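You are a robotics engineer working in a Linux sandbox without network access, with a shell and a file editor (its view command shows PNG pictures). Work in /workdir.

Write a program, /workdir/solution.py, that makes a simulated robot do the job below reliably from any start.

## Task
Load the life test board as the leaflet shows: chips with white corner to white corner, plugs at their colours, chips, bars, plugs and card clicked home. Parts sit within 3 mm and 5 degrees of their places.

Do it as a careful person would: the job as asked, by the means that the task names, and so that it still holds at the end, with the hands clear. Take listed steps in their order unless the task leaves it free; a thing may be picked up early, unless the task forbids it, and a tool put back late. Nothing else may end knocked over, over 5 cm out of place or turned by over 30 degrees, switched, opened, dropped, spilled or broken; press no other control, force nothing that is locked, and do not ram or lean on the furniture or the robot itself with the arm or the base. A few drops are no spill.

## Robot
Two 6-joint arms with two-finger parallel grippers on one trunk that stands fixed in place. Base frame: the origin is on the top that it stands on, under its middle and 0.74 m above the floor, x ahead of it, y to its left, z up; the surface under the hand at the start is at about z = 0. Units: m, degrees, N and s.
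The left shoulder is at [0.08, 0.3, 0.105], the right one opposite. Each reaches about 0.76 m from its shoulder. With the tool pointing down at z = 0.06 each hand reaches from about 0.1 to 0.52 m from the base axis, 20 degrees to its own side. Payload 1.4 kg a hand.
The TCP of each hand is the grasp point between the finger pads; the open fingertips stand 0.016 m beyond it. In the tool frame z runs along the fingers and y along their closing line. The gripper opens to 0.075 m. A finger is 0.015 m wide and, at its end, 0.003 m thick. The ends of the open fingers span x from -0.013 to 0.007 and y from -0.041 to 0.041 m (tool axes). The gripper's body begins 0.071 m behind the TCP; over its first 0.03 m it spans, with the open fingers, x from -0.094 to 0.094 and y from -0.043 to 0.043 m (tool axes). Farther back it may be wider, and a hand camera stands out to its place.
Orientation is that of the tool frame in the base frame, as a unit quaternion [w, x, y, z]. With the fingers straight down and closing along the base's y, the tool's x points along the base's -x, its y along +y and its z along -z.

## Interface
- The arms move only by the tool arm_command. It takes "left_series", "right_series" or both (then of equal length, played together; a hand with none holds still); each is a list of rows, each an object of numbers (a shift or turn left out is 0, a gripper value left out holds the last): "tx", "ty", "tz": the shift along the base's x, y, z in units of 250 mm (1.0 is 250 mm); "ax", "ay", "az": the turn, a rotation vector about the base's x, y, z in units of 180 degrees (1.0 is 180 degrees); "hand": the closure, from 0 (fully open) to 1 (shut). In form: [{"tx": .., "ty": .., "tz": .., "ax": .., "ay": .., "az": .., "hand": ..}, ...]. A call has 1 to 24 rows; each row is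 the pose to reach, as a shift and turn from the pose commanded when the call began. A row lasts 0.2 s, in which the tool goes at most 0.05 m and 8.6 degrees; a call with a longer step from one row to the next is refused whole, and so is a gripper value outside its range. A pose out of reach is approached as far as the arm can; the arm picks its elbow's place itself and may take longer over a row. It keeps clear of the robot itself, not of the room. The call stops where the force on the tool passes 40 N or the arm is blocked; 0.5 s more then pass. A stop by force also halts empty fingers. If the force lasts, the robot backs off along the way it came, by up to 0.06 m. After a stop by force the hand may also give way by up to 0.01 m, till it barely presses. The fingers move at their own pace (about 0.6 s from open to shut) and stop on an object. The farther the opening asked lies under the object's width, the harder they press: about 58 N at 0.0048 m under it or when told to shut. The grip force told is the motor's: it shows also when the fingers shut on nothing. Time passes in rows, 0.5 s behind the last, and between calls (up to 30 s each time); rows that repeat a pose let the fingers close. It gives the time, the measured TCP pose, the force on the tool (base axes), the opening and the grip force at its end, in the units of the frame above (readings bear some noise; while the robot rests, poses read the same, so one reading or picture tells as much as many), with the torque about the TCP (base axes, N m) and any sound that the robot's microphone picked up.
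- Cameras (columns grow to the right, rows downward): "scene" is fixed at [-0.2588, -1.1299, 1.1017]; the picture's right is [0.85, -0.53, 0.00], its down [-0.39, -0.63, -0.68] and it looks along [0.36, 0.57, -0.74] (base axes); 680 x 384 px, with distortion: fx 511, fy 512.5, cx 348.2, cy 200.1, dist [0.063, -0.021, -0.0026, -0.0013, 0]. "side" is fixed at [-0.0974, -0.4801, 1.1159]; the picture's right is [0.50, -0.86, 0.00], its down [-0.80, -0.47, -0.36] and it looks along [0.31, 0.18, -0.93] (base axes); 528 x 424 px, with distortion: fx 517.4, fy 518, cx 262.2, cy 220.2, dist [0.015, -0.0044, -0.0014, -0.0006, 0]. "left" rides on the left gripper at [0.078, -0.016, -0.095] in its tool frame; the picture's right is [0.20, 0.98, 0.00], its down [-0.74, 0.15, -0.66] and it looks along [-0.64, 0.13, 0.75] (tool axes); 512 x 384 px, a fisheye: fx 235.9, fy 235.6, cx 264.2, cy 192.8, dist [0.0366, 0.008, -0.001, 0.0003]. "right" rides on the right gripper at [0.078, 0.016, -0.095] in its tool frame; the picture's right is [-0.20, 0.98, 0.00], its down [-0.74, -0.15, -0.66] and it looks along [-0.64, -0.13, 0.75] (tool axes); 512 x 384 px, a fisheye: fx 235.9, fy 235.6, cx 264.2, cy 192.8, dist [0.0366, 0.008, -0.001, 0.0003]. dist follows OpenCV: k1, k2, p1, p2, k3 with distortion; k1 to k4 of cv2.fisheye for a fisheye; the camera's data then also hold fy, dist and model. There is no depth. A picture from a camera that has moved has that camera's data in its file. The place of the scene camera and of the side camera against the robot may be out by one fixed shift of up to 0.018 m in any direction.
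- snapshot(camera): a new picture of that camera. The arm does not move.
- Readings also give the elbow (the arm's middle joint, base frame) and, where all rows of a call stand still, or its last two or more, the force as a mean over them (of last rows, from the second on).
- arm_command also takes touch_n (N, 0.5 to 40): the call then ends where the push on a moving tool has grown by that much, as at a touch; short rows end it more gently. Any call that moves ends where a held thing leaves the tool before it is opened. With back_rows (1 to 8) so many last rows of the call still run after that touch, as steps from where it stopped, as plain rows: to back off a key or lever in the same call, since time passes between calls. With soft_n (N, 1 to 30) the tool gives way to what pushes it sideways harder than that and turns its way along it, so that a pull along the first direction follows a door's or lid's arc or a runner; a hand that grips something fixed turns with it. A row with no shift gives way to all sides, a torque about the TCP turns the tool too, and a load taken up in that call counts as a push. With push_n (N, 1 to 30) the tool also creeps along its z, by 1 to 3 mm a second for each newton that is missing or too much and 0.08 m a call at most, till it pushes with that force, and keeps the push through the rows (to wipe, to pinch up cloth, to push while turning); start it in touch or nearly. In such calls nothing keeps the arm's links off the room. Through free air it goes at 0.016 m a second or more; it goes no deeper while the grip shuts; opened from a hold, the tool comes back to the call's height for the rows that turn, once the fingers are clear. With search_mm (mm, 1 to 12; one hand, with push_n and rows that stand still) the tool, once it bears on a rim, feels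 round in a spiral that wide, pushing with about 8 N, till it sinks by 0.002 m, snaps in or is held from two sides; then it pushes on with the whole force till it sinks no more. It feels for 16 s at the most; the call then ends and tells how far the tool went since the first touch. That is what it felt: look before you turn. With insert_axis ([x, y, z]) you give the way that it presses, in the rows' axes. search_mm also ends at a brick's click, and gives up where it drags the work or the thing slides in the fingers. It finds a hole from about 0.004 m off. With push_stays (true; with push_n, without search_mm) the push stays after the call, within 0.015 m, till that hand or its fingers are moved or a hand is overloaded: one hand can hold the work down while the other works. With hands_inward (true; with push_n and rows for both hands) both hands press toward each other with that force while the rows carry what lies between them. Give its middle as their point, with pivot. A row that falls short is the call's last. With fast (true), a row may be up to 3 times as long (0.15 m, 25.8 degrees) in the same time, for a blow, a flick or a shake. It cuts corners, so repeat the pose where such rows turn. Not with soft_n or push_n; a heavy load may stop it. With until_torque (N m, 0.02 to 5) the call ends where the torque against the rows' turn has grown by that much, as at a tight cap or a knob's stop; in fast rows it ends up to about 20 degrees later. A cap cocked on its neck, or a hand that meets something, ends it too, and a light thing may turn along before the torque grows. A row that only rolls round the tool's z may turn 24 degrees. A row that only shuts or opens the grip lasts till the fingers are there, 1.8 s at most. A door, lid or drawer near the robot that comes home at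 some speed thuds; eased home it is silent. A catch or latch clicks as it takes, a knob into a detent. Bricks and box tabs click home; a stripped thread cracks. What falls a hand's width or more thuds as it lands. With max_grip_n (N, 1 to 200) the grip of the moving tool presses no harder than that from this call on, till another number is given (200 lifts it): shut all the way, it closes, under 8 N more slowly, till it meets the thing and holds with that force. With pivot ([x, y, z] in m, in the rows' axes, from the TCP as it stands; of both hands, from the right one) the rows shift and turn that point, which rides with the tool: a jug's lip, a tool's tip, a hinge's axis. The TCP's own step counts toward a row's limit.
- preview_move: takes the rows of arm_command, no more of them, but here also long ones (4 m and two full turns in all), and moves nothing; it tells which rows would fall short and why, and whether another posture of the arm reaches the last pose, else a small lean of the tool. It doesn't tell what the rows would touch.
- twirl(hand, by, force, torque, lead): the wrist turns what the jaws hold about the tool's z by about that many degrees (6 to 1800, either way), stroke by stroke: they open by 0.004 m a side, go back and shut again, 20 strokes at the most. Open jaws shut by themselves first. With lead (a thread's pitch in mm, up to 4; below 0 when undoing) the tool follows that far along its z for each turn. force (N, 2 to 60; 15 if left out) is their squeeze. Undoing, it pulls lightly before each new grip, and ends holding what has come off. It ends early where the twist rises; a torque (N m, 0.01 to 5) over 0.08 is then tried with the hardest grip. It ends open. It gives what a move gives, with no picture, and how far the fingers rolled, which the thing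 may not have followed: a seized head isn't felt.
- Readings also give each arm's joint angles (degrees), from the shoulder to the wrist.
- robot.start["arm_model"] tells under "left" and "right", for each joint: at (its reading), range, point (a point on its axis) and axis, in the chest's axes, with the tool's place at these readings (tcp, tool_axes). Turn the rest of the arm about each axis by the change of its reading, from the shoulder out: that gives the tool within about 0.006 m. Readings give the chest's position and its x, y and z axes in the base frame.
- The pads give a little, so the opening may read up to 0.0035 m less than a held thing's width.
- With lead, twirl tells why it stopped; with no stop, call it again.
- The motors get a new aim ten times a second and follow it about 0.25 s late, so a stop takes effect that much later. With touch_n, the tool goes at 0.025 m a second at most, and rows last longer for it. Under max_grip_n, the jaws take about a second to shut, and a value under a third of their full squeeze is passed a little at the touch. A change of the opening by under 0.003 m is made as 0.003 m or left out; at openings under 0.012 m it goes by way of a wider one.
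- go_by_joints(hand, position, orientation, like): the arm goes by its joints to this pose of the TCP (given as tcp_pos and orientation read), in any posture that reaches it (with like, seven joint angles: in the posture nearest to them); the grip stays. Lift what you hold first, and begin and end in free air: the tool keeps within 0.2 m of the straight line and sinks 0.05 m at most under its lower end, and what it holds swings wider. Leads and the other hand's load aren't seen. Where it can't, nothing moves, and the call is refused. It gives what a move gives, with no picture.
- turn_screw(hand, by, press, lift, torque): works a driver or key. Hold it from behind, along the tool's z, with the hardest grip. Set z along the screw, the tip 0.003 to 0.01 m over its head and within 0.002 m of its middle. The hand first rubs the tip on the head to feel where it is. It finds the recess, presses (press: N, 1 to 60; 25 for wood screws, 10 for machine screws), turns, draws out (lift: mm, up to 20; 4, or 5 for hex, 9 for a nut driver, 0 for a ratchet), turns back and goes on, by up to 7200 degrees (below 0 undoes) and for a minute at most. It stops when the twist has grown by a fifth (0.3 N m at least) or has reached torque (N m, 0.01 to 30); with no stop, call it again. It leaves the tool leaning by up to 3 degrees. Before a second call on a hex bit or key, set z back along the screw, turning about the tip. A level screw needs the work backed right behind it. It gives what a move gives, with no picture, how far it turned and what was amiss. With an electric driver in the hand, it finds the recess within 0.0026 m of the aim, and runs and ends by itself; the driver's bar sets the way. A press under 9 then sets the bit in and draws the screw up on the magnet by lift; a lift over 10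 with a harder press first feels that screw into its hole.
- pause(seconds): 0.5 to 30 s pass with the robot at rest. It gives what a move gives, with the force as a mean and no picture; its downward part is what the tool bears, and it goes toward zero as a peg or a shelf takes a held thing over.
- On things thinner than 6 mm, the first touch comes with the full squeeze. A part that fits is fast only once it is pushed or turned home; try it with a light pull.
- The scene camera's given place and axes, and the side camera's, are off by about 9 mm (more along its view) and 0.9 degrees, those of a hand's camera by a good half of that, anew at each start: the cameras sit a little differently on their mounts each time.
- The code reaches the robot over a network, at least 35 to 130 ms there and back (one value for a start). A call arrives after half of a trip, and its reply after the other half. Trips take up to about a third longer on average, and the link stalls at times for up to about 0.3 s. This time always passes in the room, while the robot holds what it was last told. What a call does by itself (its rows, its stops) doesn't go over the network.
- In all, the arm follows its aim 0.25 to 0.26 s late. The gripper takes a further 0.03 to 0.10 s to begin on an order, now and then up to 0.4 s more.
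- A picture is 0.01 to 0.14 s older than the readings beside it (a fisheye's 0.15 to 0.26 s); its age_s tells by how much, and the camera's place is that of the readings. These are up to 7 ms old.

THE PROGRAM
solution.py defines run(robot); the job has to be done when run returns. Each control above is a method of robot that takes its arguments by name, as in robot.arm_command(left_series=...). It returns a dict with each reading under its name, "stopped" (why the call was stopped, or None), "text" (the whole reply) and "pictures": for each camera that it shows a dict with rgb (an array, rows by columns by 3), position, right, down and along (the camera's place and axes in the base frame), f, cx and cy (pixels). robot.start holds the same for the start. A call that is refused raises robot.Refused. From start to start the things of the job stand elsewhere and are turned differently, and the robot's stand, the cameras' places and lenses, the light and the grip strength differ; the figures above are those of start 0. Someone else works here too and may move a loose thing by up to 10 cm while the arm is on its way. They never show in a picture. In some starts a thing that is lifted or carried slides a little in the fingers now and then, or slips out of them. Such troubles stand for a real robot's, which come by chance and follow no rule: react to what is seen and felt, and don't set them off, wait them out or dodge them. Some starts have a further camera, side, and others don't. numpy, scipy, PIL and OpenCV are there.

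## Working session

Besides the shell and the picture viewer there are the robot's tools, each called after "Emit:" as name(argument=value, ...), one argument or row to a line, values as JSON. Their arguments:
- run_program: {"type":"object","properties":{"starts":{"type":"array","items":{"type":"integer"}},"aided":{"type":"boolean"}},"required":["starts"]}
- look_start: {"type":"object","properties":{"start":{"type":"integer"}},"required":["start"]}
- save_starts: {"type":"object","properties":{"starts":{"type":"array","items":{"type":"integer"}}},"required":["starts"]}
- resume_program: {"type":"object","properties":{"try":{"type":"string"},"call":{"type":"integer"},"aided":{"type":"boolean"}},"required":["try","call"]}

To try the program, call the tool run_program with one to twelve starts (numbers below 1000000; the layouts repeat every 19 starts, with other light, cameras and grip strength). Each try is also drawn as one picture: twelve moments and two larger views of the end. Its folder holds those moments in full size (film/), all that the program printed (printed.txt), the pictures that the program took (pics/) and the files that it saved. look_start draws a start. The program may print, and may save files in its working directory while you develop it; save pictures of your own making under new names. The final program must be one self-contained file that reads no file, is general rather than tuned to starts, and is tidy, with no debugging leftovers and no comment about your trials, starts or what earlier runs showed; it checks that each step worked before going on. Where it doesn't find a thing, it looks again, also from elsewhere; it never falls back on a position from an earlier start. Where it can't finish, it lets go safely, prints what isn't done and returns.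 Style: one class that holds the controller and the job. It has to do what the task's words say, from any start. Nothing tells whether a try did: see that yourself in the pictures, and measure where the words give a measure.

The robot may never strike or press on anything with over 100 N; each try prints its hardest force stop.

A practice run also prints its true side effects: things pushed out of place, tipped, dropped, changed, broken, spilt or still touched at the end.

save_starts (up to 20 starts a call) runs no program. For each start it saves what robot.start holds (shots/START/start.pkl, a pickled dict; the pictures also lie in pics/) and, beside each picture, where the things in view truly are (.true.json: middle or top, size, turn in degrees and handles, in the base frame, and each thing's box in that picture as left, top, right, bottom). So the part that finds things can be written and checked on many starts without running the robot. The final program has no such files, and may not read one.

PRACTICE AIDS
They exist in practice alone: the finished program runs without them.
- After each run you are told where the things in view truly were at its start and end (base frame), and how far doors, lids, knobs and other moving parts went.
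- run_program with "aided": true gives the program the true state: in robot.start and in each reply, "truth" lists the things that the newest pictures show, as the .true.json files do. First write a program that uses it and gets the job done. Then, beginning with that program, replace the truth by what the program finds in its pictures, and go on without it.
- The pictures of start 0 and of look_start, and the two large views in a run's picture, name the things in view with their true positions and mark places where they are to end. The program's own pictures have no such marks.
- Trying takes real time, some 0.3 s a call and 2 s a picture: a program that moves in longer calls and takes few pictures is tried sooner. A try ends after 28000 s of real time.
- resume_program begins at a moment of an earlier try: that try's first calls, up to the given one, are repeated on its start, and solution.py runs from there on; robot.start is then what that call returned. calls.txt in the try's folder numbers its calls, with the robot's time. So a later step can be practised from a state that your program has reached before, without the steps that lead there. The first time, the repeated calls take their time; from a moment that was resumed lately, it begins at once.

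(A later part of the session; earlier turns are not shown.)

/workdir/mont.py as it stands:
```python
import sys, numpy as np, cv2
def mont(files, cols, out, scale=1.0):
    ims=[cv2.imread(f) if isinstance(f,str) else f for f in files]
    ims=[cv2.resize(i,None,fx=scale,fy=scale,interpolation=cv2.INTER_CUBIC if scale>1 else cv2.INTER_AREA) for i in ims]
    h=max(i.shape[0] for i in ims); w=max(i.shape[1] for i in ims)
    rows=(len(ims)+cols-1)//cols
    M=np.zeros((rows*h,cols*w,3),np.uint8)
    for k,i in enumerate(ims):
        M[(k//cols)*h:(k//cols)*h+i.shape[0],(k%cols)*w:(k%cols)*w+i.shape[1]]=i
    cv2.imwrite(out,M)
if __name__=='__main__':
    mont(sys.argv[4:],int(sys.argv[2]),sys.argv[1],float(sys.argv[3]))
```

View /workdir/tmp/a.png

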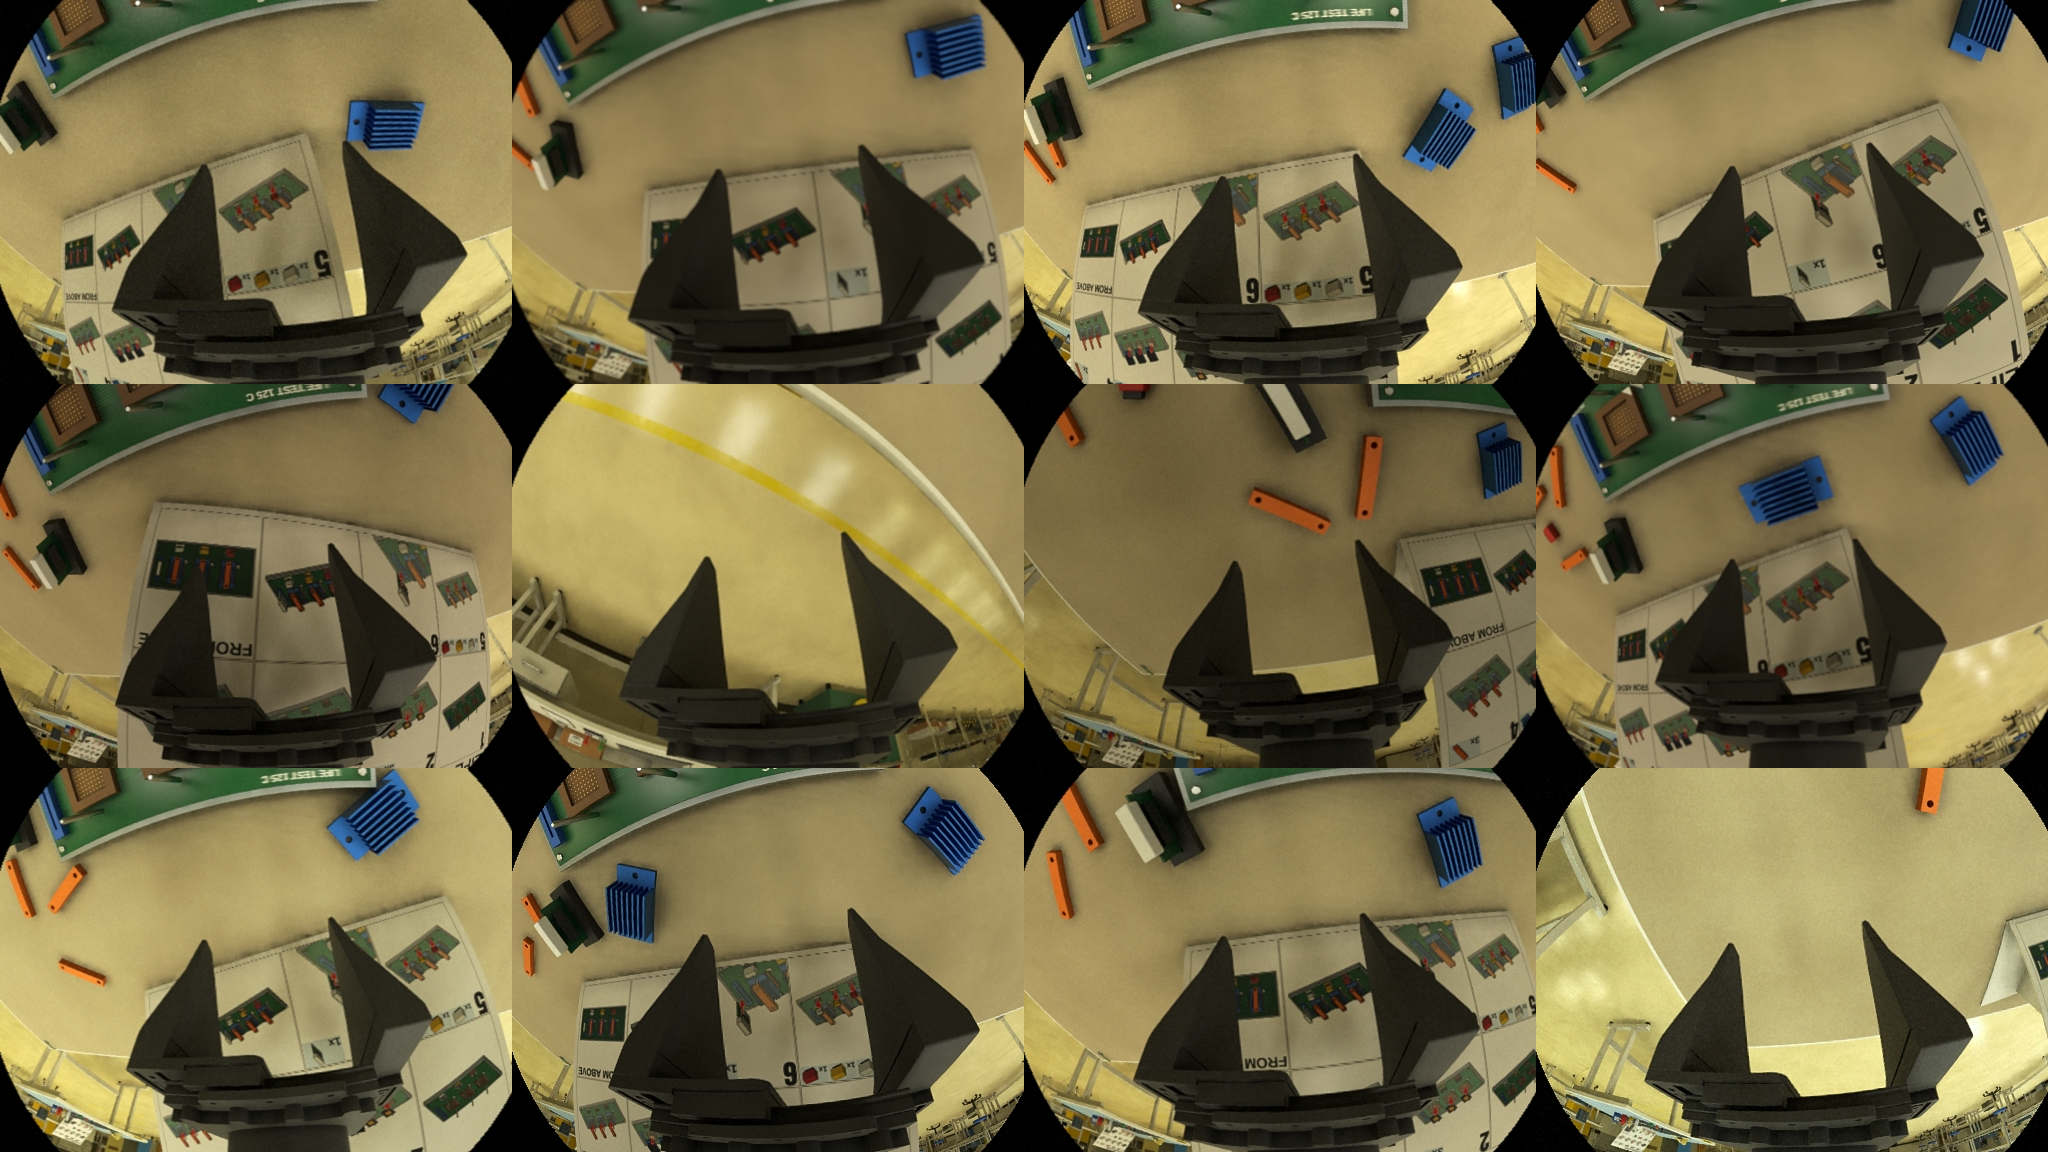

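View /workdir/tmp/b.png

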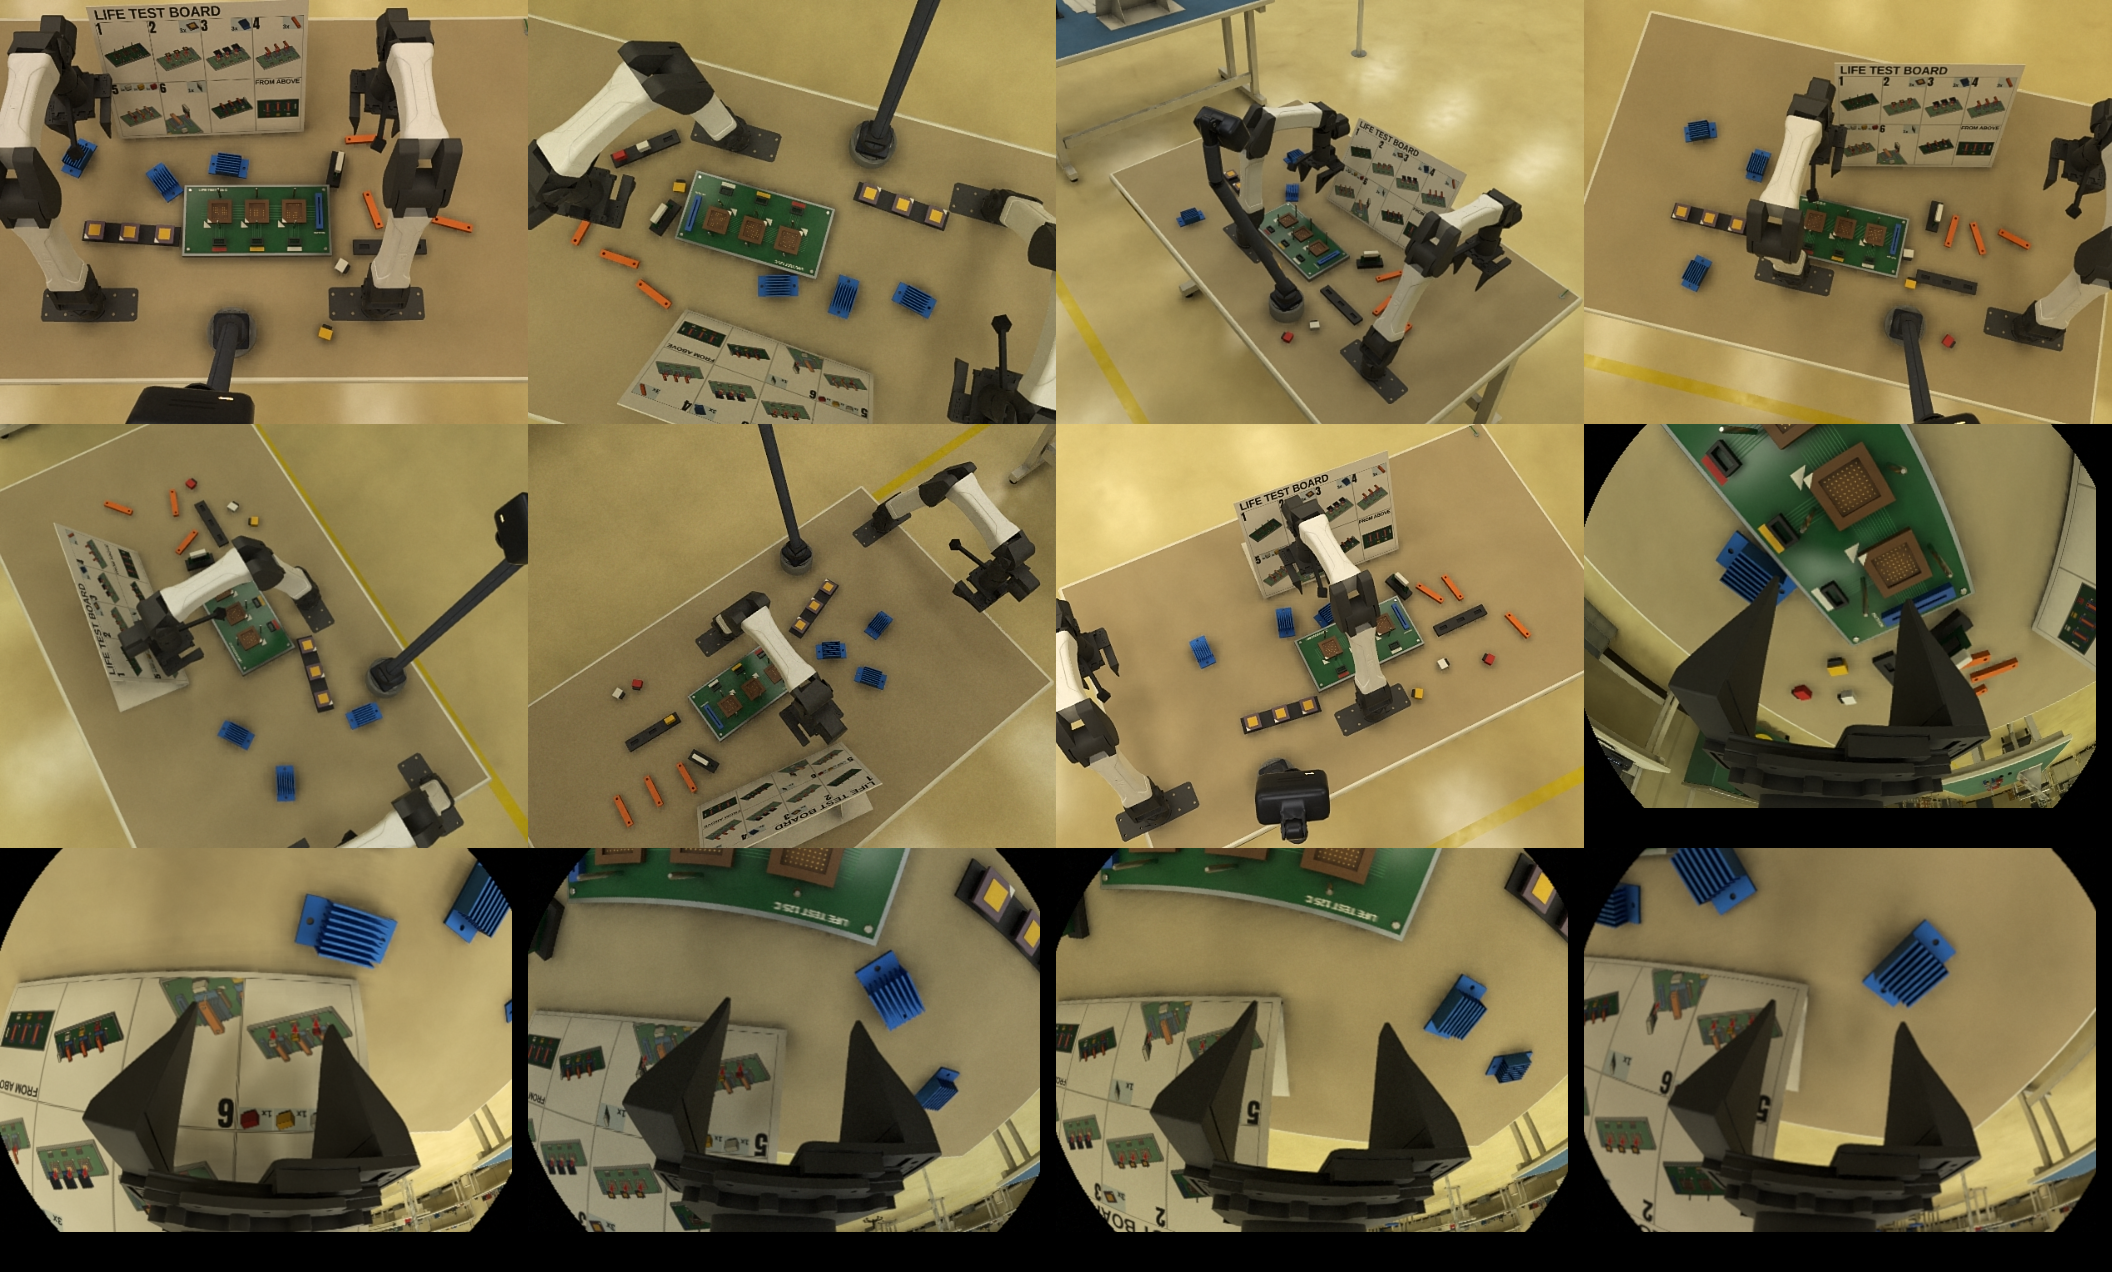

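```bash
cd /workdir; mkdir -p dev; cat > dev/kin.py <<'E'
import numpy as np, pickle
from scipy.spatial.transform import Rotation as Rot
for s in (0,5,13):
  d=pickle.load(open(f'shots/{s}/start.pkl','rb'))
  for side in('left','right'):
    m=d['arm_model'][side]
    # bring to zero-ish reference
    at=np.array(m['at']); ref=np.array([0,0,0,90,90,90,0.])
    P=np.array(m['point']);A=np.array(m['axis']);tcp=np.array(m['tcp']);ax=np.array(m['tool_axes'])
    for j in [6,5,4,3,1,0]:
        R=Rot.from_rotvec(A[j]/np.linalg.norm(A[j])*np.radians(ref[j]-at[j])).as_matrix()
        for k in range(j+1,7):
            P[k]=P[j]+R@(P[k]-P[j]);A[k]=R@A[k]
        tcp=P[j]+R@(tcp-P[j]);ax=ax@R.T
    np.set_printoptions(precision=4,suppress=True,linewidth=150)
    print(s,side);print(np.c_[P,A]);print(tcp,ax.ravel())
E
python3 dev/kin.py
cat > solution.py <<'E'
import numpy as np, time, pickle
from scipy.spatial.transform import Rotation as Rot
def pose(r,s):
    q=r[s+'_orientation']; return np.array(r[s+'_tcp_pos']),Rot.from_quat([q[1],q[2],q[3],q[0]])
DOWN=Rot.from_matrix(np.diag([-1.,1,-1]))
def run(robot):
    st={'r':robot.start}
    def go(s,p,R,hand=None,**k):
        p0,R0=pose(st['r'],s)
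        d=np.array(p)-p0; w=(R*R0.inv()).as_rotvec()
        n=int(max(1,np.ceil(np.linalg.norm(d)/0.03),np.ceil(np.degrees(np.linalg.norm(w))/7)))
        rows=[]
        for i in range(1,n+1):
            a=i/n
            row=dict(zip(['tx','ty','tz','ax','ay','az'],map(float,np.r_[d*a/0.25,w*a/np.pi])))
            if hand is not None: row['hand']=hand
            rows.append(row)
        t=time.time()
        print('PREVIEW',robot.preview_move(**{s+'_series':rows}))
        r=robot.arm_command(**{s+'_series':rows},**k)
        print('dt',time.time()-t,list(r.keys()),list(r['pictures'].keys()))
        print(r['text'])
        st['r']=r
    def snap(c):
        t=time.time()
        r=robot.snapshot(camera=c)
        print('snap',time.time()-t,list(r.keys()),r['text'])
    ry=lambda a: Rot.from_euler('y',a,degrees=True)
    rz=lambda a: Rot.from_euler('z',a,degrees=True)
    go('right',[0.33,-0.25,0.14],rz(20)*ry(-20)*DOWN)
    go('right',[0.33,-0.05,0.16],rz(45)*ry(-20)*DOWN)
    snap('right')
    snap('side')
    go('right',[0.28,-0.05,0.11],rz(0)*DOWN)
    snap('right')
    go('right',[0.28,-0.15,0.10],rz(0)*DOWN)
    snap('right')
    go('right',[0.22,-0.1,0.09],rz(0)*DOWN)
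    snap('right')
    go('right',[0.36,-0.05,0.16],rz(0)*ry(-15)*DOWN,hand=1)
    snap('right')
    go('right',[0.40,-0.05,0.18],rz(0)*ry(-20)*DOWN,hand=1)
    snap('right')
    print(robot.start.get('truth'))
E
```

```text
0 left
[[ 0.06    0.3    -0.0409  0.      0.     -1.    ]
 [ 0.08    0.3     0.      0.      1.      0.    ]
 [ 0.08    0.3     0.      0.      0.      0.    ]
 [ 0.08    0.2999  0.2641  0.      1.     -0.    ]
 [ 0.325   0.2999  0.324   0.      1.     -0.    ]
 [ 0.3645  0.2999  0.2499  1.     -0.     -0.0002]
 [ 0.325   0.3     0.2147  0.0002  0.0001  1.    ]]
[0.2809 0.2999 0.0837] [-1.      0.0001  0.0001  0.0001  1.     -0.0001 -0.0002 -0.0001 -1.    ]
0 right
[[ 0.06   -0.3    -0.0409  0.      0.      1.    ]
 [ 0.08   -0.3    -0.      0.      1.      0.    ]
 [ 0.08   -0.3    -0.      0.      0.      0.    ]
 [ 0.08   -0.3     0.2641  0.      1.     -0.    ]
 [ 0.3249 -0.2999  0.324   0.      1.     -0.    ]
 [ 0.3644 -0.3     0.2501 -1.     -0.      0.    ]
 [ 0.325  -0.3     0.2147  0.0001 -0.0001 -1.    ]]
[ 0.2809 -0.3     0.0837] [-1.     -0.0001  0.     -0.0001  1.     -0.0001  0.0001 -0.0001 -1.    ]
5 left
[[ 0.06    0.3    -0.0409  0.      0.     -1.    ]
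 [ 0.08    0.3    -0.      0.      1.      0.    ]
 [ 0.08    0.3    -0.      0.      0.      0.    ]
 [ 0.08    0.3     0.264   0.      1.     -0.    ]
 [ 0.325   0.2999  0.324   0.      1.      0.    ]
 [ 0.3645  0.2999  0.2501  1.     -0.      0.0001]
 [ 0.325   0.3     0.2147 -0.0001 -0.      1.    ]]
[0.281  0.3    0.0838] [-1.      0.0001 -0.0001  0.0001  1.      0.      0.0001  0.     -1.    ]
5 right
[[ 0.06   -0.3    -0.0409  0.      0.      1.    ]
 [ 0.08   -0.3     0.     -0.0001  1.      0.    ]
 [ 0.08   -0.3     0.      0.      0.      0.    ]
 [ 0.08   -0.2999  0.264  -0.0001  1.      0.    ]
 [ 0.325  -0.3     0.324  -0.0001  1.      0.    ]
 [ 0.3645 -0.3     0.25   -1.0001 -0.0001  0.    ]
 [ 0.325  -0.3     0.2147  0.     -0.0001 -1.    ]]
[ 0.2809 -0.3     0.0838] [-1.     -0.0001 -0.     -0.0002  1.     -0.0001  0.     -0.0001 -1.    ]
13 left
[[ 0.06    0.3    -0.0409  0.      0.     -1.    ]
 [ 0.08    0.3    -0.     -0.      1.      0.    ]
 [ 0.08    0.3    -0.      0.      0.      0.    ]
 [ 0.08    0.3     0.264  -0.      1.      0.    ]
 [ 0.3249  0.3     0.324  -0.      1.      0.    ]
 [ 0.3645  0.3     0.2501  1.      0.      0.0001]
 [ 0.325   0.3     0.2147 -0.0001  0.      1.    ]]
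[0.281  0.3    0.0837] [-1.     -0.0001 -0.0001 -0.      1.     -0.      0.0001 -0.     -1.    ]
13 right
[[ 0.06   -0.3    -0.0409  0.      0.      1.    ]
 [ 0.08   -0.3     0.      0.0001  1.      0.    ]
 [ 0.08   -0.3     0.      0.      0.      0.    ]
 [ 0.08   -0.3     0.264   0.0001  1.      0.    ]
 [ 0.325  -0.3     0.324   0.0001  1.     -0.    ]
 [ 0.3645 -0.3     0.25   -1.      0.0001  0.0001]
 [ 0.325  -0.3     0.2147 -0.0001  0.0001 -1.    ]]
[ 0.2809 -0.2999  0.0838] [-1.      0.0002  0.0002  0.0001  1.      0.0001 -0.0001  0.0001 -1.    ]
```

Emit:
run_program(
  starts=[12],
  aided=true,
)

```text
start 12: the program ran to its end; ended at 13 s after 21 calls; force stops 0; side effects: none; picture: runs/003_start12/film.png
truly, at the start (base frame, m): heat sink middle [0.389, 0.351, 0.013], turned -115.0 degrees; heat sink middle [0.331, 0.156, 0.013], turned 128.0 degrees; heat sink middle [0.367, 0.014, 0.013], turned -8.0 degrees; ceramic chip middle [0.217, 0.297, 0.017], turned -94.0 degrees; clamp bar middle [0.264, -0.304, 0.006], turned -73.0 degrees; red load plug middle [0.373, -0.398, 0.007], turned -171.0 degrees; ceramic chip middle [0.212, 0.222, 0.017], turned -94.0 degrees; clamp bar middle [0.431, -0.294, 0.006], turned -176.0 degrees; yellow load plug middle [0.002, -0.191, 0.007], turned -109.0 degrees; ceramic chip middle [0.208, 0.148, 0.017], turned -94.0 degrees; clamp bar middle [0.231, -0.474, 0.006], turned 164.0 degrees; white load plug middle [0.137, -0.232, 0.007], turned 147.0 degrees; pattern card middle [0.357, -0.227, 0.032], turned -102.0 degrees; card block middle [0.358, -0.226, 0.007], turned -102.0 degrees; chip stand middle [0.212, 0.222, 0.006], turned -94.0 degrees; plug carrier middle [0.18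, -0.335, 0.005], turned -90.0 degrees
truly, at the end (base frame, m): heat sink middle [0.389, 0.351, 0.013], turned -115.0 degrees; heat sink middle [0.331, 0.156, 0.013], turned 128.0 degrees; heat sink middle [0.367, 0.014, 0.013], turned -8.0 degrees; ceramic chip middle [0.217, 0.297, 0.017], turned -94.0 degrees; clamp bar middle [0.264, -0.304, 0.006], turned -73.0 degrees; red load plug middle [0.373, -0.398, 0.007], turned -171.0 degrees; ceramic chip middle [0.212, 0.222, 0.017], turned -94.0 degrees; clamp bar middle [0.431, -0.294, 0.006], turned -176.0 degrees; yellow load plug middle [0.002, -0.191, 0.007], turned -109.0 degrees; ceramic chip middle [0.208, 0.148, 0.017], turned -94.0 degrees; clamp bar middle [0.231, -0.474, 0.006], turned 164.0 degrees; white load plug middle [0.137, -0.232, 0.007], turned 147.0 degrees; pattern card middle [0.357, -0.227, 0.032], turned -102.0 degrees; board leaflet middle [0.539, 0.056, 0.133], turned -88.0 degrees; chip stand middle [0.212, 0.222, 0.006], turned -94.0 degrees; card block middle [0.358, -0.226, 0.007], turned -102.0 degrees
the tool's z of: [80.0, -160.0]
chest position: [-0.0001, 0.0, 0.105]
chest axes: [[1.0, 0.0, 0.0], [0.0, 1.0, 0.0], [0.0, 0.0, 1.0]]
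snap 0.9161851406097412 ['stopped', 'text', 'taken', 'truth', 'pictures'] taken
[{'name': 'heat sink', 'centre': [0.389, 0.351, 0.013], 'size': [0.044, 0.086, 0.026], 'yaw': -115.0, 'tilt': 0, 'foot_top_z': [0.0, 0.026]}, {'name': 'heat sink', 'centre': [0.331, 0.156, 0.013], 'size': [0.044, 0.086, 0.026], 'yaw': 128.0, 'tilt': 0, 'foot_top_z': [0.0, 0.026]}, {'name': 'heat sink', 'centre': [0.367, 0.014, 0.013], 'size': [0.044, 0.086, 0.026], 'yaw': -8.0, 'tilt': 0, 'foot_top_z': [0.0, 0.026]}, {'name': 'ceramic chip', 'centre': [0.217, 0.297, 0.017], 'size': [0.04, 0.04, 0.009], 'yaw': -94.0, 'tilt': 0, 'foot_top_z': [0.012, 0.021]}, {'name': 'clamp bar', 'centre': [0.264, -0.304, 0.006], 'size': [0.016, 0.086, 0.011], 'yaw': -73.0, 'tilt': 0, 'foot_top_z': [0.0, 0.011]}, {'name': 'red load plug', 'centre': [0.373, -0.398, 0.007], 'size': [0.026, 0.014, 0.028], 'yaw': -171.0, 'tilt': 90, 'foot_top_z': [0.0, 0.014]}, {'name': 'ceramic chip', 'centre': [0.212, 0.222, 0.017], 'size': [0.04, 0.04, 0.009], 'yaw': -94.0, 'tilt': 0, 'foot_top_z': [0.012, 0.021]}, {'name': 'clamp bar', 'centre': [0.431, -0.294, 0.006], 'size': [0.016, 0.086, 0.011], 'yaw': -176.0, 'tilt': 0, 'foot_top_z': [0.0, 0.011]}, {'name': 'yellow load plug', 'centre': [0.002, -0.191, 0.007], 'size': [0.026, 0.014, 0.028], 'yaw': -109.0, 'tilt': 90, 'foot_top_z': [0.0, 0.014]}, {'name': 'ceramic chip', 'centre': [0.208, 0.148, 0.017], 'size': [0.04, 0.04, 0.009], 'yaw': -94.0, 'tilt': 0, 'foot_top_z': [0.012, 0.021]}, {'name': 'clamp bar', 'centre': [0.231, -0.474, 0.006], 'size': [0.016, 0.086, 0.011], 'yaw': 164.0, 'tilt': 0, 'foot_top_z': [0.0, 0.011]}, {'name': 'white load plug', 'centre': [0.137, -0.232, 0.007], 'size': [0.026, 0.014, 0.028], 'yaw': 147.0, 'tilt': 90, 'foot_top_z': [0.0, 0.014]}, {'name':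 'pattern card', 'centre': [0.357, -0.227, 0.032], 'size': [0.012, 0.06, 0.056], 'yaw': -102.0, 'tilt': 3, 'foot_top_z': [0.004, 0.06]}, {'name': 'card block', 'centre': [0.358, -0.226, 0.007], 'size': [0.03, 0.08, 0.014], 'yaw': -102.0, 'tilt': 0, 'foot_top_z': [0.0, 0.014]}, {'name': 'chip stand', 'centre': [0.212, 0.222, 0.006], 'size': [0.21, 0.044, 0.012], 'yaw': -94.0, 'tilt': 0, 'foot_top_z': [0.0, 0.012]}, {'name': 'plug carrier', 'centre': [0.18, -0.335, 0.005], 'size': [0.156, 0.032, 0.01], 'yaw': -90.0, 'tilt': 0, 'foot_top_z': [0.0, 0.01]}]
```

```bash
cd /workdir; ls runs/003_start12 runs/003_start12/*/; cat runs/003_start12/calls.txt | cut -c1-200; head -c 5000 runs/003_start12/printed.txt; grep -E "^(dt|snap|right_tcp|right_ori|right_joint|PREV|t:|right_wrist)" runs/003_start12/printed.txt | cut -c1-300
```

```text
runs/003_start12:
calls.txt
film
film.png
pics
printed.txt
solution.py

runs/003_start12/film/:
00_0s.png
01_0s.png
02_6s.png
03_6s.png
04_6s.png
05_6s.png
06_11s.png
07_11s.png
08_11s.png
09_11s.png
10_13s.png
11_13s.png

runs/003_start12/pics/:
000_left.json
000_left.png
000_right.json
000_right.png
000_scene.json
000_scene.png
000_side.json
000_side.png
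005_right.json
005_right.png
006_side.json
006_side.png
010_right.json
010_right.png
013_right.json
013_right.png
016_right.json
016_right.png
019_right.json
019_right.png
023_right.json
023_right.png
1 0.1 s preview_move
2 1.7 s arm_command
3 1.8 s preview_move
4 3.9 s arm_command
5 3.9 s snapshot
6 4.0 s snapshot
7 4.1 s preview_move
8 6.3 s arm_command
9 6.4 s snapshot
10 6.5 s preview_move
11 7.9 s arm_command
12 8.0 s snapshot
13 8.1 s preview_move
14 9.3 s arm_command
15 9.4 s snapshot
16 9.5 s preview_move
17 11.3 s arm_command
18 11.4 s snapshot
19 11.4 s preview_move
20 12.4 s arm_command
21 12.5 s snapshot
PREVIEW {'stopped': None, 'text': 'every row is in reach', 'every row is in reach': '', 'truth': [{'name': 'heat sink', 'centre': [0.389, 0.351, 0.013], 'size': [0.044, 0.086, 0.026], 'yaw': -115.0, 'tilt': 0, 'foot_top_z': [0.0, 0.026]}, {'name': 'heat sink', 'centre': [0.331, 0.156, 0.013], 'size': [0.044, 0.086, 0.026], 'yaw': 128.0, 'tilt': 0, 'foot_top_z': [0.0, 0.026]}, {'name': 'heat sink', 'centre': [0.367, 0.014, 0.013], 'size': [0.044, 0.086, 0.026], 'yaw': -8.0, 'tilt': 0, 'foot_top_z': [0.0, 0.026]}, {'name': 'ceramic chip', 'centre': [0.217, 0.297, 0.017], 'size': [0.04, 0.04, 0.009], 'yaw': -94.0, 'tilt': 0, 'foot_top_z': [0.012, 0.021]}, {'name': 'clamp bar', 'centre': [0.264, -0.304, 0.006], 'size': [0.016, 0.086, 0.011], 'yaw': -73.0, 'tilt': 0, 'foot_top_z': [0.0, 0.011]}, {'name': 'red load plug', 'centre': [0.373, -0.398, 0.007], 'size': [0.026, 0.014, 0.028], 'yaw': -171.0, 'tilt': 90, 'foot_top_z': [0.0, 0.014]}, {'name': 'ceramic chip', 'centre': [0.212, 0.222, 0.017], 'size': [0.04, 0.04, 0.009], 'yaw': -94.0, 'tilt': 0, 'foot_top_z': [0.012, 0.021]}, {'name': 'clamp bar', 'centre': [0.431, -0.294, 0.006], 'size': [0.016, 0.086, 0.011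], 'yaw': -176.0, 'tilt': 0, 'foot_top_z': [0.0, 0.011]}, {'name': 'yellow load plug', 'centre': [0.002, -0.191, 0.007], 'size': [0.026, 0.014, 0.028], 'yaw': -109.0, 'tilt': 90, 'foot_top_z': [0.0, 0.014]}, {'name': 'ceramic chip', 'centre': [0.208, 0.148, 0.017], 'size': [0.04, 0.04, 0.009], 'yaw': -94.0, 'tilt': 0, 'foot_top_z': [0.012, 0.021]}, {'name': 'clamp bar', 'centre': [0.231, -0.474, 0.006], 'size': [0.016, 0.086, 0.011], 'yaw': 164.0, 'tilt': 0, 'foot_top_z': [0.0, 0.011]}, {'name': 'white load plug', 'centre': [0.137, -0.232, 0.007], 'size': [0.026, 0.014, 0.028], 'yaw': 147.0, 'tilt': 90, 'foot_top_z': [0.0, 0.014]}, {'name': 'pattern card', 'centre': [0.357, -0.227, 0.032], 'size': [0.012, 0.06, 0.056], 'yaw': -102.0, 'tilt': 3, 'foot_top_z': [0.004, 0.06]}, {'name': 'card block', 'centre': [0.358, -0.226, 0.007], 'size': [0.03, 0.08, 0.014], 'yaw': -102.0, 'tilt': 0, 'foot_top_z': [0.0, 0.014]}, {'name': 'chip stand', 'centre': [0.212, 0.222, 0.006], 'size': [0.21, 0.044, 0.012], 'yaw': -94.0, 'tilt': 0, 'foot_top_z': [0.0, 0.012]}, {'name': 'plug carrier', 'centre': [0.18, -0.335, 0.005], 'size': [0.156, 0.032, 0.01], 'yaw': -90.0, 'tilt': 0, 'foot_top_z': [0.0, 0.01]}], 'pictures': {}}
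dt 1.0782248973846436 ['stopped', 'text', 't', 'left_tcp_pos', 'left_orientation', 'left_wrist_force', 'left_ft_torque', 'left_width', 'left_finger_force', 'left_joint angles', 'left_elbow', 'right_tcp_pos', 'right_orientation', 'right_wrist_force', 'right_ft_torque', 'right_width', 'right_finger_force', 'right_joint angles', 'right_elbow', "right joints allow a turn about the tool's z of", 'chest position', 'chest axes', 'truth', 'pictures'] []
t: 1.7
left_tcp_pos: [0.3953, 0.2938, 0.1157]
left_orientation: [-0.01, 0.0, 1.0, -0.007]
left_wrist_force: [0.1, 1.3, 0.4]
left_ft_torque: [0.01, -0.04, 0.02]
left_width: 0.0749
left_finger_force: 0.0
left_joint angles: [0.6, 25.1, 0.0, 76.2, 79.8, 89.2, 0.6]
left_elbow: [0.192, 0.299, 0.3441]
right_tcp_pos: [0.3297, -0.252, 0.139]
right_orientation: [0.164, -0.165, 0.972, 0.028]
right_wrist_force: [1.8, -0.1, 0.9]
right_ft_torque: [0.01, 0.05, -0.01]
right_width: 0.0749
right_finger_force: 0.1
right_joint angles: [9.6, -7.6, 0.0, 108.2, 60.5, 86.9, -9.1]
right_elbow: [0.0452, -0.302, 0.367]
right joints allow a turn about the tool's z of: [130.0, -110.0]
chest position: [-0.0001, 0.0, 0.105]
chest axes: [[1.0, 0.0, 0.0], [0.0, 1.0, 0.0], [0.0, 0.0, 1.0]]
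PREVIEW {'stopped': None, 'text': 'every row is in reach', 'every row is in reach': '', 'truth': [{'name': 'heat sink', 'centre': [0.389, 0.351, 0.013], 'size': [0.044, 0.086, 0.026], 'yaw': -115.0, 'tilt': 0, 'foot_top_z': [0.0, 0.026]}, {'name': 'heat sink', 'centre': [0.331, 0.156, 0.013], 'size': [0.044, 0.086, 0.026], 'yaw': 128.0, 'tilt': 0, 'foot_top_z': [0.0, 0.026]}, {'name': 'heat sink', 'centre': [0.367, 0.014, 0.013], 'size': [0.044, 0.086, 0.026], 'yaw': -8.0, 'tilt': 0, 'foot_top_z': [0.0, 0.026]}, {'name': 'ceramic chip', 'centre': [0.217, 0.297, 0.017], 'size': [0.04, 0.04, 0.009], 'yaw': -94.0, 'tilt': 0, 'foot_top_z': [0.012, 0.021]}, {'name': 'clamp bar', 'centre': [0.264, -0.304, 0.006], 'size': [0.016, 0.086, 0.011], 'yaw': -73.0, 'tilt': 0, 'foot_top_z': [0.0, 0.011]}, {'name': 'red load plug', 'centre': [0.373, -0.398, 0.007], 'size': [0.026, 0.014, 0.028], 'yaw': -171.0, 'tilt': 90, 'foot_top_z': [0.0, 0.014]}, {'name': 'ceramic chip', 'centre': [0.212, 0.222, 0.017], 'size': [0.04, 0.04, 0.009], 'yaw': -94.0, 'tilt': 0, 'foot_top_z': [0.012, 0.021]}, {'name': 'clamp bar', 'centre': [0.431, -0.294, 0.006], 'size': [0.016, 0.086, 0.011], 'yaw': -176.0, 'tilt': 0, 'foot_top_z': [0.0, 0.011]}, {'name': 'yellow load plug', 'centre': [0.002, -0.191, 0.007], 'size': [0.026, 0.014, 0.028], 'yaw': -109.0, 'tilt': 90, 'foot_top_z': [0.0, 0.014]},PREVIEW {'stopped': None, 'text': 'every row is in reach', 'every row is in reach': '', 'truth': [{'name': 'heat sink', 'centre': [0.389, 0.351, 0.013], 'size': [0.044, 0.086, 0.026], 'yaw': -115.0, 'tilt': 0, 'foot_top_z': [0.0, 0.026]}, {'name': 'heat sink', 'centre': [0.331, 0.156, 0.013], 'size'
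dt 1.0782248973846436 ['stopped', 'text', 't', 'left_tcp_pos', 'left_orientation', 'left_wrist_force', 'left_ft_torque', 'left_width', 'left_finger_force', 'left_joint angles', 'left_elbow', 'right_tcp_pos', 'right_orientation', 'right_wrist_force', 'right_ft_torque', 'right_width', 'right_finger_fo
t: 1.7
right_tcp_pos: [0.3297, -0.252, 0.139]
right_orientation: [0.164, -0.165, 0.972, 0.028]
right_wrist_force: [1.8, -0.1, 0.9]
right_joint angles: [9.6, -7.6, 0.0, 108.2, 60.5, 86.9, -9.1]
PREVIEW {'stopped': None, 'text': 'every row is in reach', 'every row is in reach': '', 'truth': [{'name': 'heat sink', 'centre': [0.389, 0.351, 0.013], 'size': [0.044, 0.086, 0.026], 'yaw': -115.0, 'tilt': 0, 'foot_top_z': [0.0, 0.026]}, {'name': 'heat sink', 'centre': [0.331, 0.156, 0.013], 'size'
dt 1.450993537902832 ['stopped', 'text', 't', 'left_tcp_pos', 'left_orientation', 'left_wrist_force', 'left_ft_torque', 'left_width', 'left_finger_force', 'left_joint angles', 'left_elbow', 'right_tcp_pos', 'right_orientation', 'right_wrist_force', 'right_ft_torque', 'right_width', 'right_finger_for
t: 3.9
right_tcp_pos: [0.3308, -0.0513, 0.1601]
right_orientation: [0.169, -0.381, 0.906, 0.071]
right_wrist_force: [0.0, -0.5, 0.8]
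right_joint angles: [42.4, 11.5, 0.0, 84.0, 63.4, 88.8, -3.0]
snap 0.9854395389556885 ['stopped', 'text', 'taken', 'truth', 'pictures'] taken
snap 0.6545603275299072 ['stopped', 'text', 'taken', 'truth', 'pictures'] taken
PREVIEW {'stopped': None, 'text': 'every row is in reach', 'every row is in reach': '', 'truth': [{'name': 'heat sink', 'centre': [0.389, 0.351, 0.013], 'size': [0.044, 0.086, 0.026], 'yaw': -115.0, 'tilt': 0, 'foot_top_z': [0.0, 0.026]}, {'name': 'heat sink', 'centre': [0.331, 0.156, 0.013], 'size'
dt 1.4829139709472656 ['stopped', 'text', 't', 'left_tcp_pos', 'left_orientation', 'left_wrist_force', 'left_ft_torque', 'left_width', 'left_finger_force', 'left_joint angles', 'left_elbow', 'right_tcp_pos', 'right_orientation', 'right_wrist_force', 'right_ft_torque', 'right_width', 'right_finger_fo
t: 6.3
right_tcp_pos: [0.283, -0.0448, 0.1157]
right_orientation: [0.008, -0.007, 1.0, 0.006]
right_wrist_force: [0.3, 0.2, -0.3]
right_joint angles: [43.8, 20.6, 0.0, 82.2, 76.1, 90.2, 43.1]
snap 1.5445456504821777 ['stopped', 'text', 'taken', 'truth', 'pictures'] taken
PREVIEW {'stopped': None, 'text': 'every row is in reach', 'every row is in reach': '', 'truth': [{'name': 'heat sink', 'centre': [0.389, 0.351, 0.013], 'size': [0.044, 0.086, 0.026], 'yaw': -115.0, 'tilt': 0, 'foot_top_z': [0.0, 0.026]}, {'name': 'heat sink', 'centre': [0.331, 0.156, 0.013], 'size'
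dt 0.9790399074554443 ['stopped', 'text', 't', 'left_tcp_pos', 'left_orientation', 'left_wrist_force', 'left_ft_torque', 'left_width', 'left_finger_force', 'left_joint angles', 'left_elbow', 'right_tcp_pos', 'right_orientation', 'right_wrist_force', 'right_ft_torque', 'right_width', 'right_finger_fo
t: 7.9
right_tcp_pos: [0.2772, -0.1527, 0.0949]
right_orientation: [-0.017, 0.006, 1.0, -0.012]
right_wrist_force: [1.7, 0.9, 0.5]
right_joint angles: [29.5, 8.6, 0.0, 102.6, 71.2, 90.2, 30.2]
snap 1.1686334609985352 ['stopped', 'text', 'taken', 'truth', 'pictures'] taken
PREVIEW {'stopped': None, 'text': 'every row is in reach', 'every row is in reach': '', 'truth': [{'name': 'heat sink', 'centre': [0.389, 0.351, 0.013], 'size': [0.044, 0.086, 0.026], 'yaw': -115.0, 'tilt': 0, 'foot_top_z': [0.0, 0.026]}, {'name': 'heat sink', 'centre': [0.331, 0.156, 0.013], 'size'
dt 0.8755302429199219 ['stopped', 'text', 't', 'left_tcp_pos', 'left_orientation', 'left_wrist_force', 'left_ft_torque', 'left_width', 'left_finger_force', 'left_joint angles', 'left_elbow', 'right_tcp_pos', 'right_orientation', 'right_wrist_force', 'right_ft_torque', 'right_width', 'right_finger_fo
t: 9.3
right_tcp_pos: [0.2208, -0.102, 0.0901]
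right_orientation: [0.001, -0.001, 1.0, 0.0]
right_wrist_force: [2.6, 1.7, 1.0]
right_joint angles: [44.1, 3.4, 0.0, 109.0, 67.5, 90.1, 44.0]
snap 0.9547433853149414 ['stopped', 'text', 'taken', 'truth', 'pictures'] taken
PREVIEW {'stopped': None, 'text': 'every row is in reach', 'every row is in reach': '', 'truth': [{'name': 'heat sink', 'centre': [0.389, 0.351, 0.013], 'size': [0.044, 0.086, 0.026], 'yaw': -115.0, 'tilt': 0, 'foot_top_z': [0.0, 0.026]}, {'name': 'heat sink', 'centre': [0.331, 0.156, 0.013], 'size'
dt 1.1031451225280762 ['stopped', 'text', 't', 'left_tcp_pos', 'left_orientation', 'left_wrist_force', 'left_ft_torque', 'left_width', 'left_finger_force', 'left_joint angles', 'left_elbow', 'right_tcp_pos', 'right_orientation', 'right_wrist_force', 'right_ft_torque', 'right_width', 'right_finger_fo
t: 11.3
right_tcp_pos: [0.3566, -0.047, 0.1611]
right_orientation: [0.137, 0.0, 0.99, 0.014]
right_wrist_force: [-1.1, -1.2, -1.4]
right_joint angles: [40.2, 22.8, 0.0, 68.0, 76.0, 98.8, 39.1]
snap 0.6991908550262451 ['stopped', 'text', 'taken', 'truth', 'pictures'] taken
PREVIEW {'stopped': None, 'text': 'every row is in reach', 'every row is in reach': '', 'truth': [{'name': 'heat sink', 'centre': [0.389, 0.351, 0.013], 'size': [0.044, 0.086, 0.026], 'yaw': -115.0, 'tilt': 0, 'foot_top_z': [0.0, 0.026]}, {'name': 'heat sink', 'centre': [0.331, 0.156, 0.013], 'size'
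dt 0.9508588314056396 ['stopped', 'text', 't', 'left_tcp_pos', 'left_orientation', 'left_wrist_force', 'left_ft_torque', 'left_width', 'left_finger_force', 'left_joint angles', 'left_elbow', 'right_tcp_pos', 'right_orientation', 'right_wrist_force', 'right_ft_torque', 'right_width', 'right_finger_fo
t: 12.4
right_tcp_pos: [0.4, -0.0467, 0.1806]
right_orientation: [0.174, 0.001, 0.985, 0.001]
right_wrist_force: [-2.8, -1.5, -1.9]
right_joint angles: [37.9, 30.8, 0.0, 51.8, 81.3, 102.1, 36.3]
snap 0.9161851406097412 ['stopped', 'text', 'taken', 'truth', 'pictures'] taken
```

View /workdir/runs/003_start12/film.png

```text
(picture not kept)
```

```bash
cd /workdir; python3 mont.py tmp/a.png 2 2 runs/003_start12/pics/{010,013,016,023}_right.png
```

```text
(no output)
```

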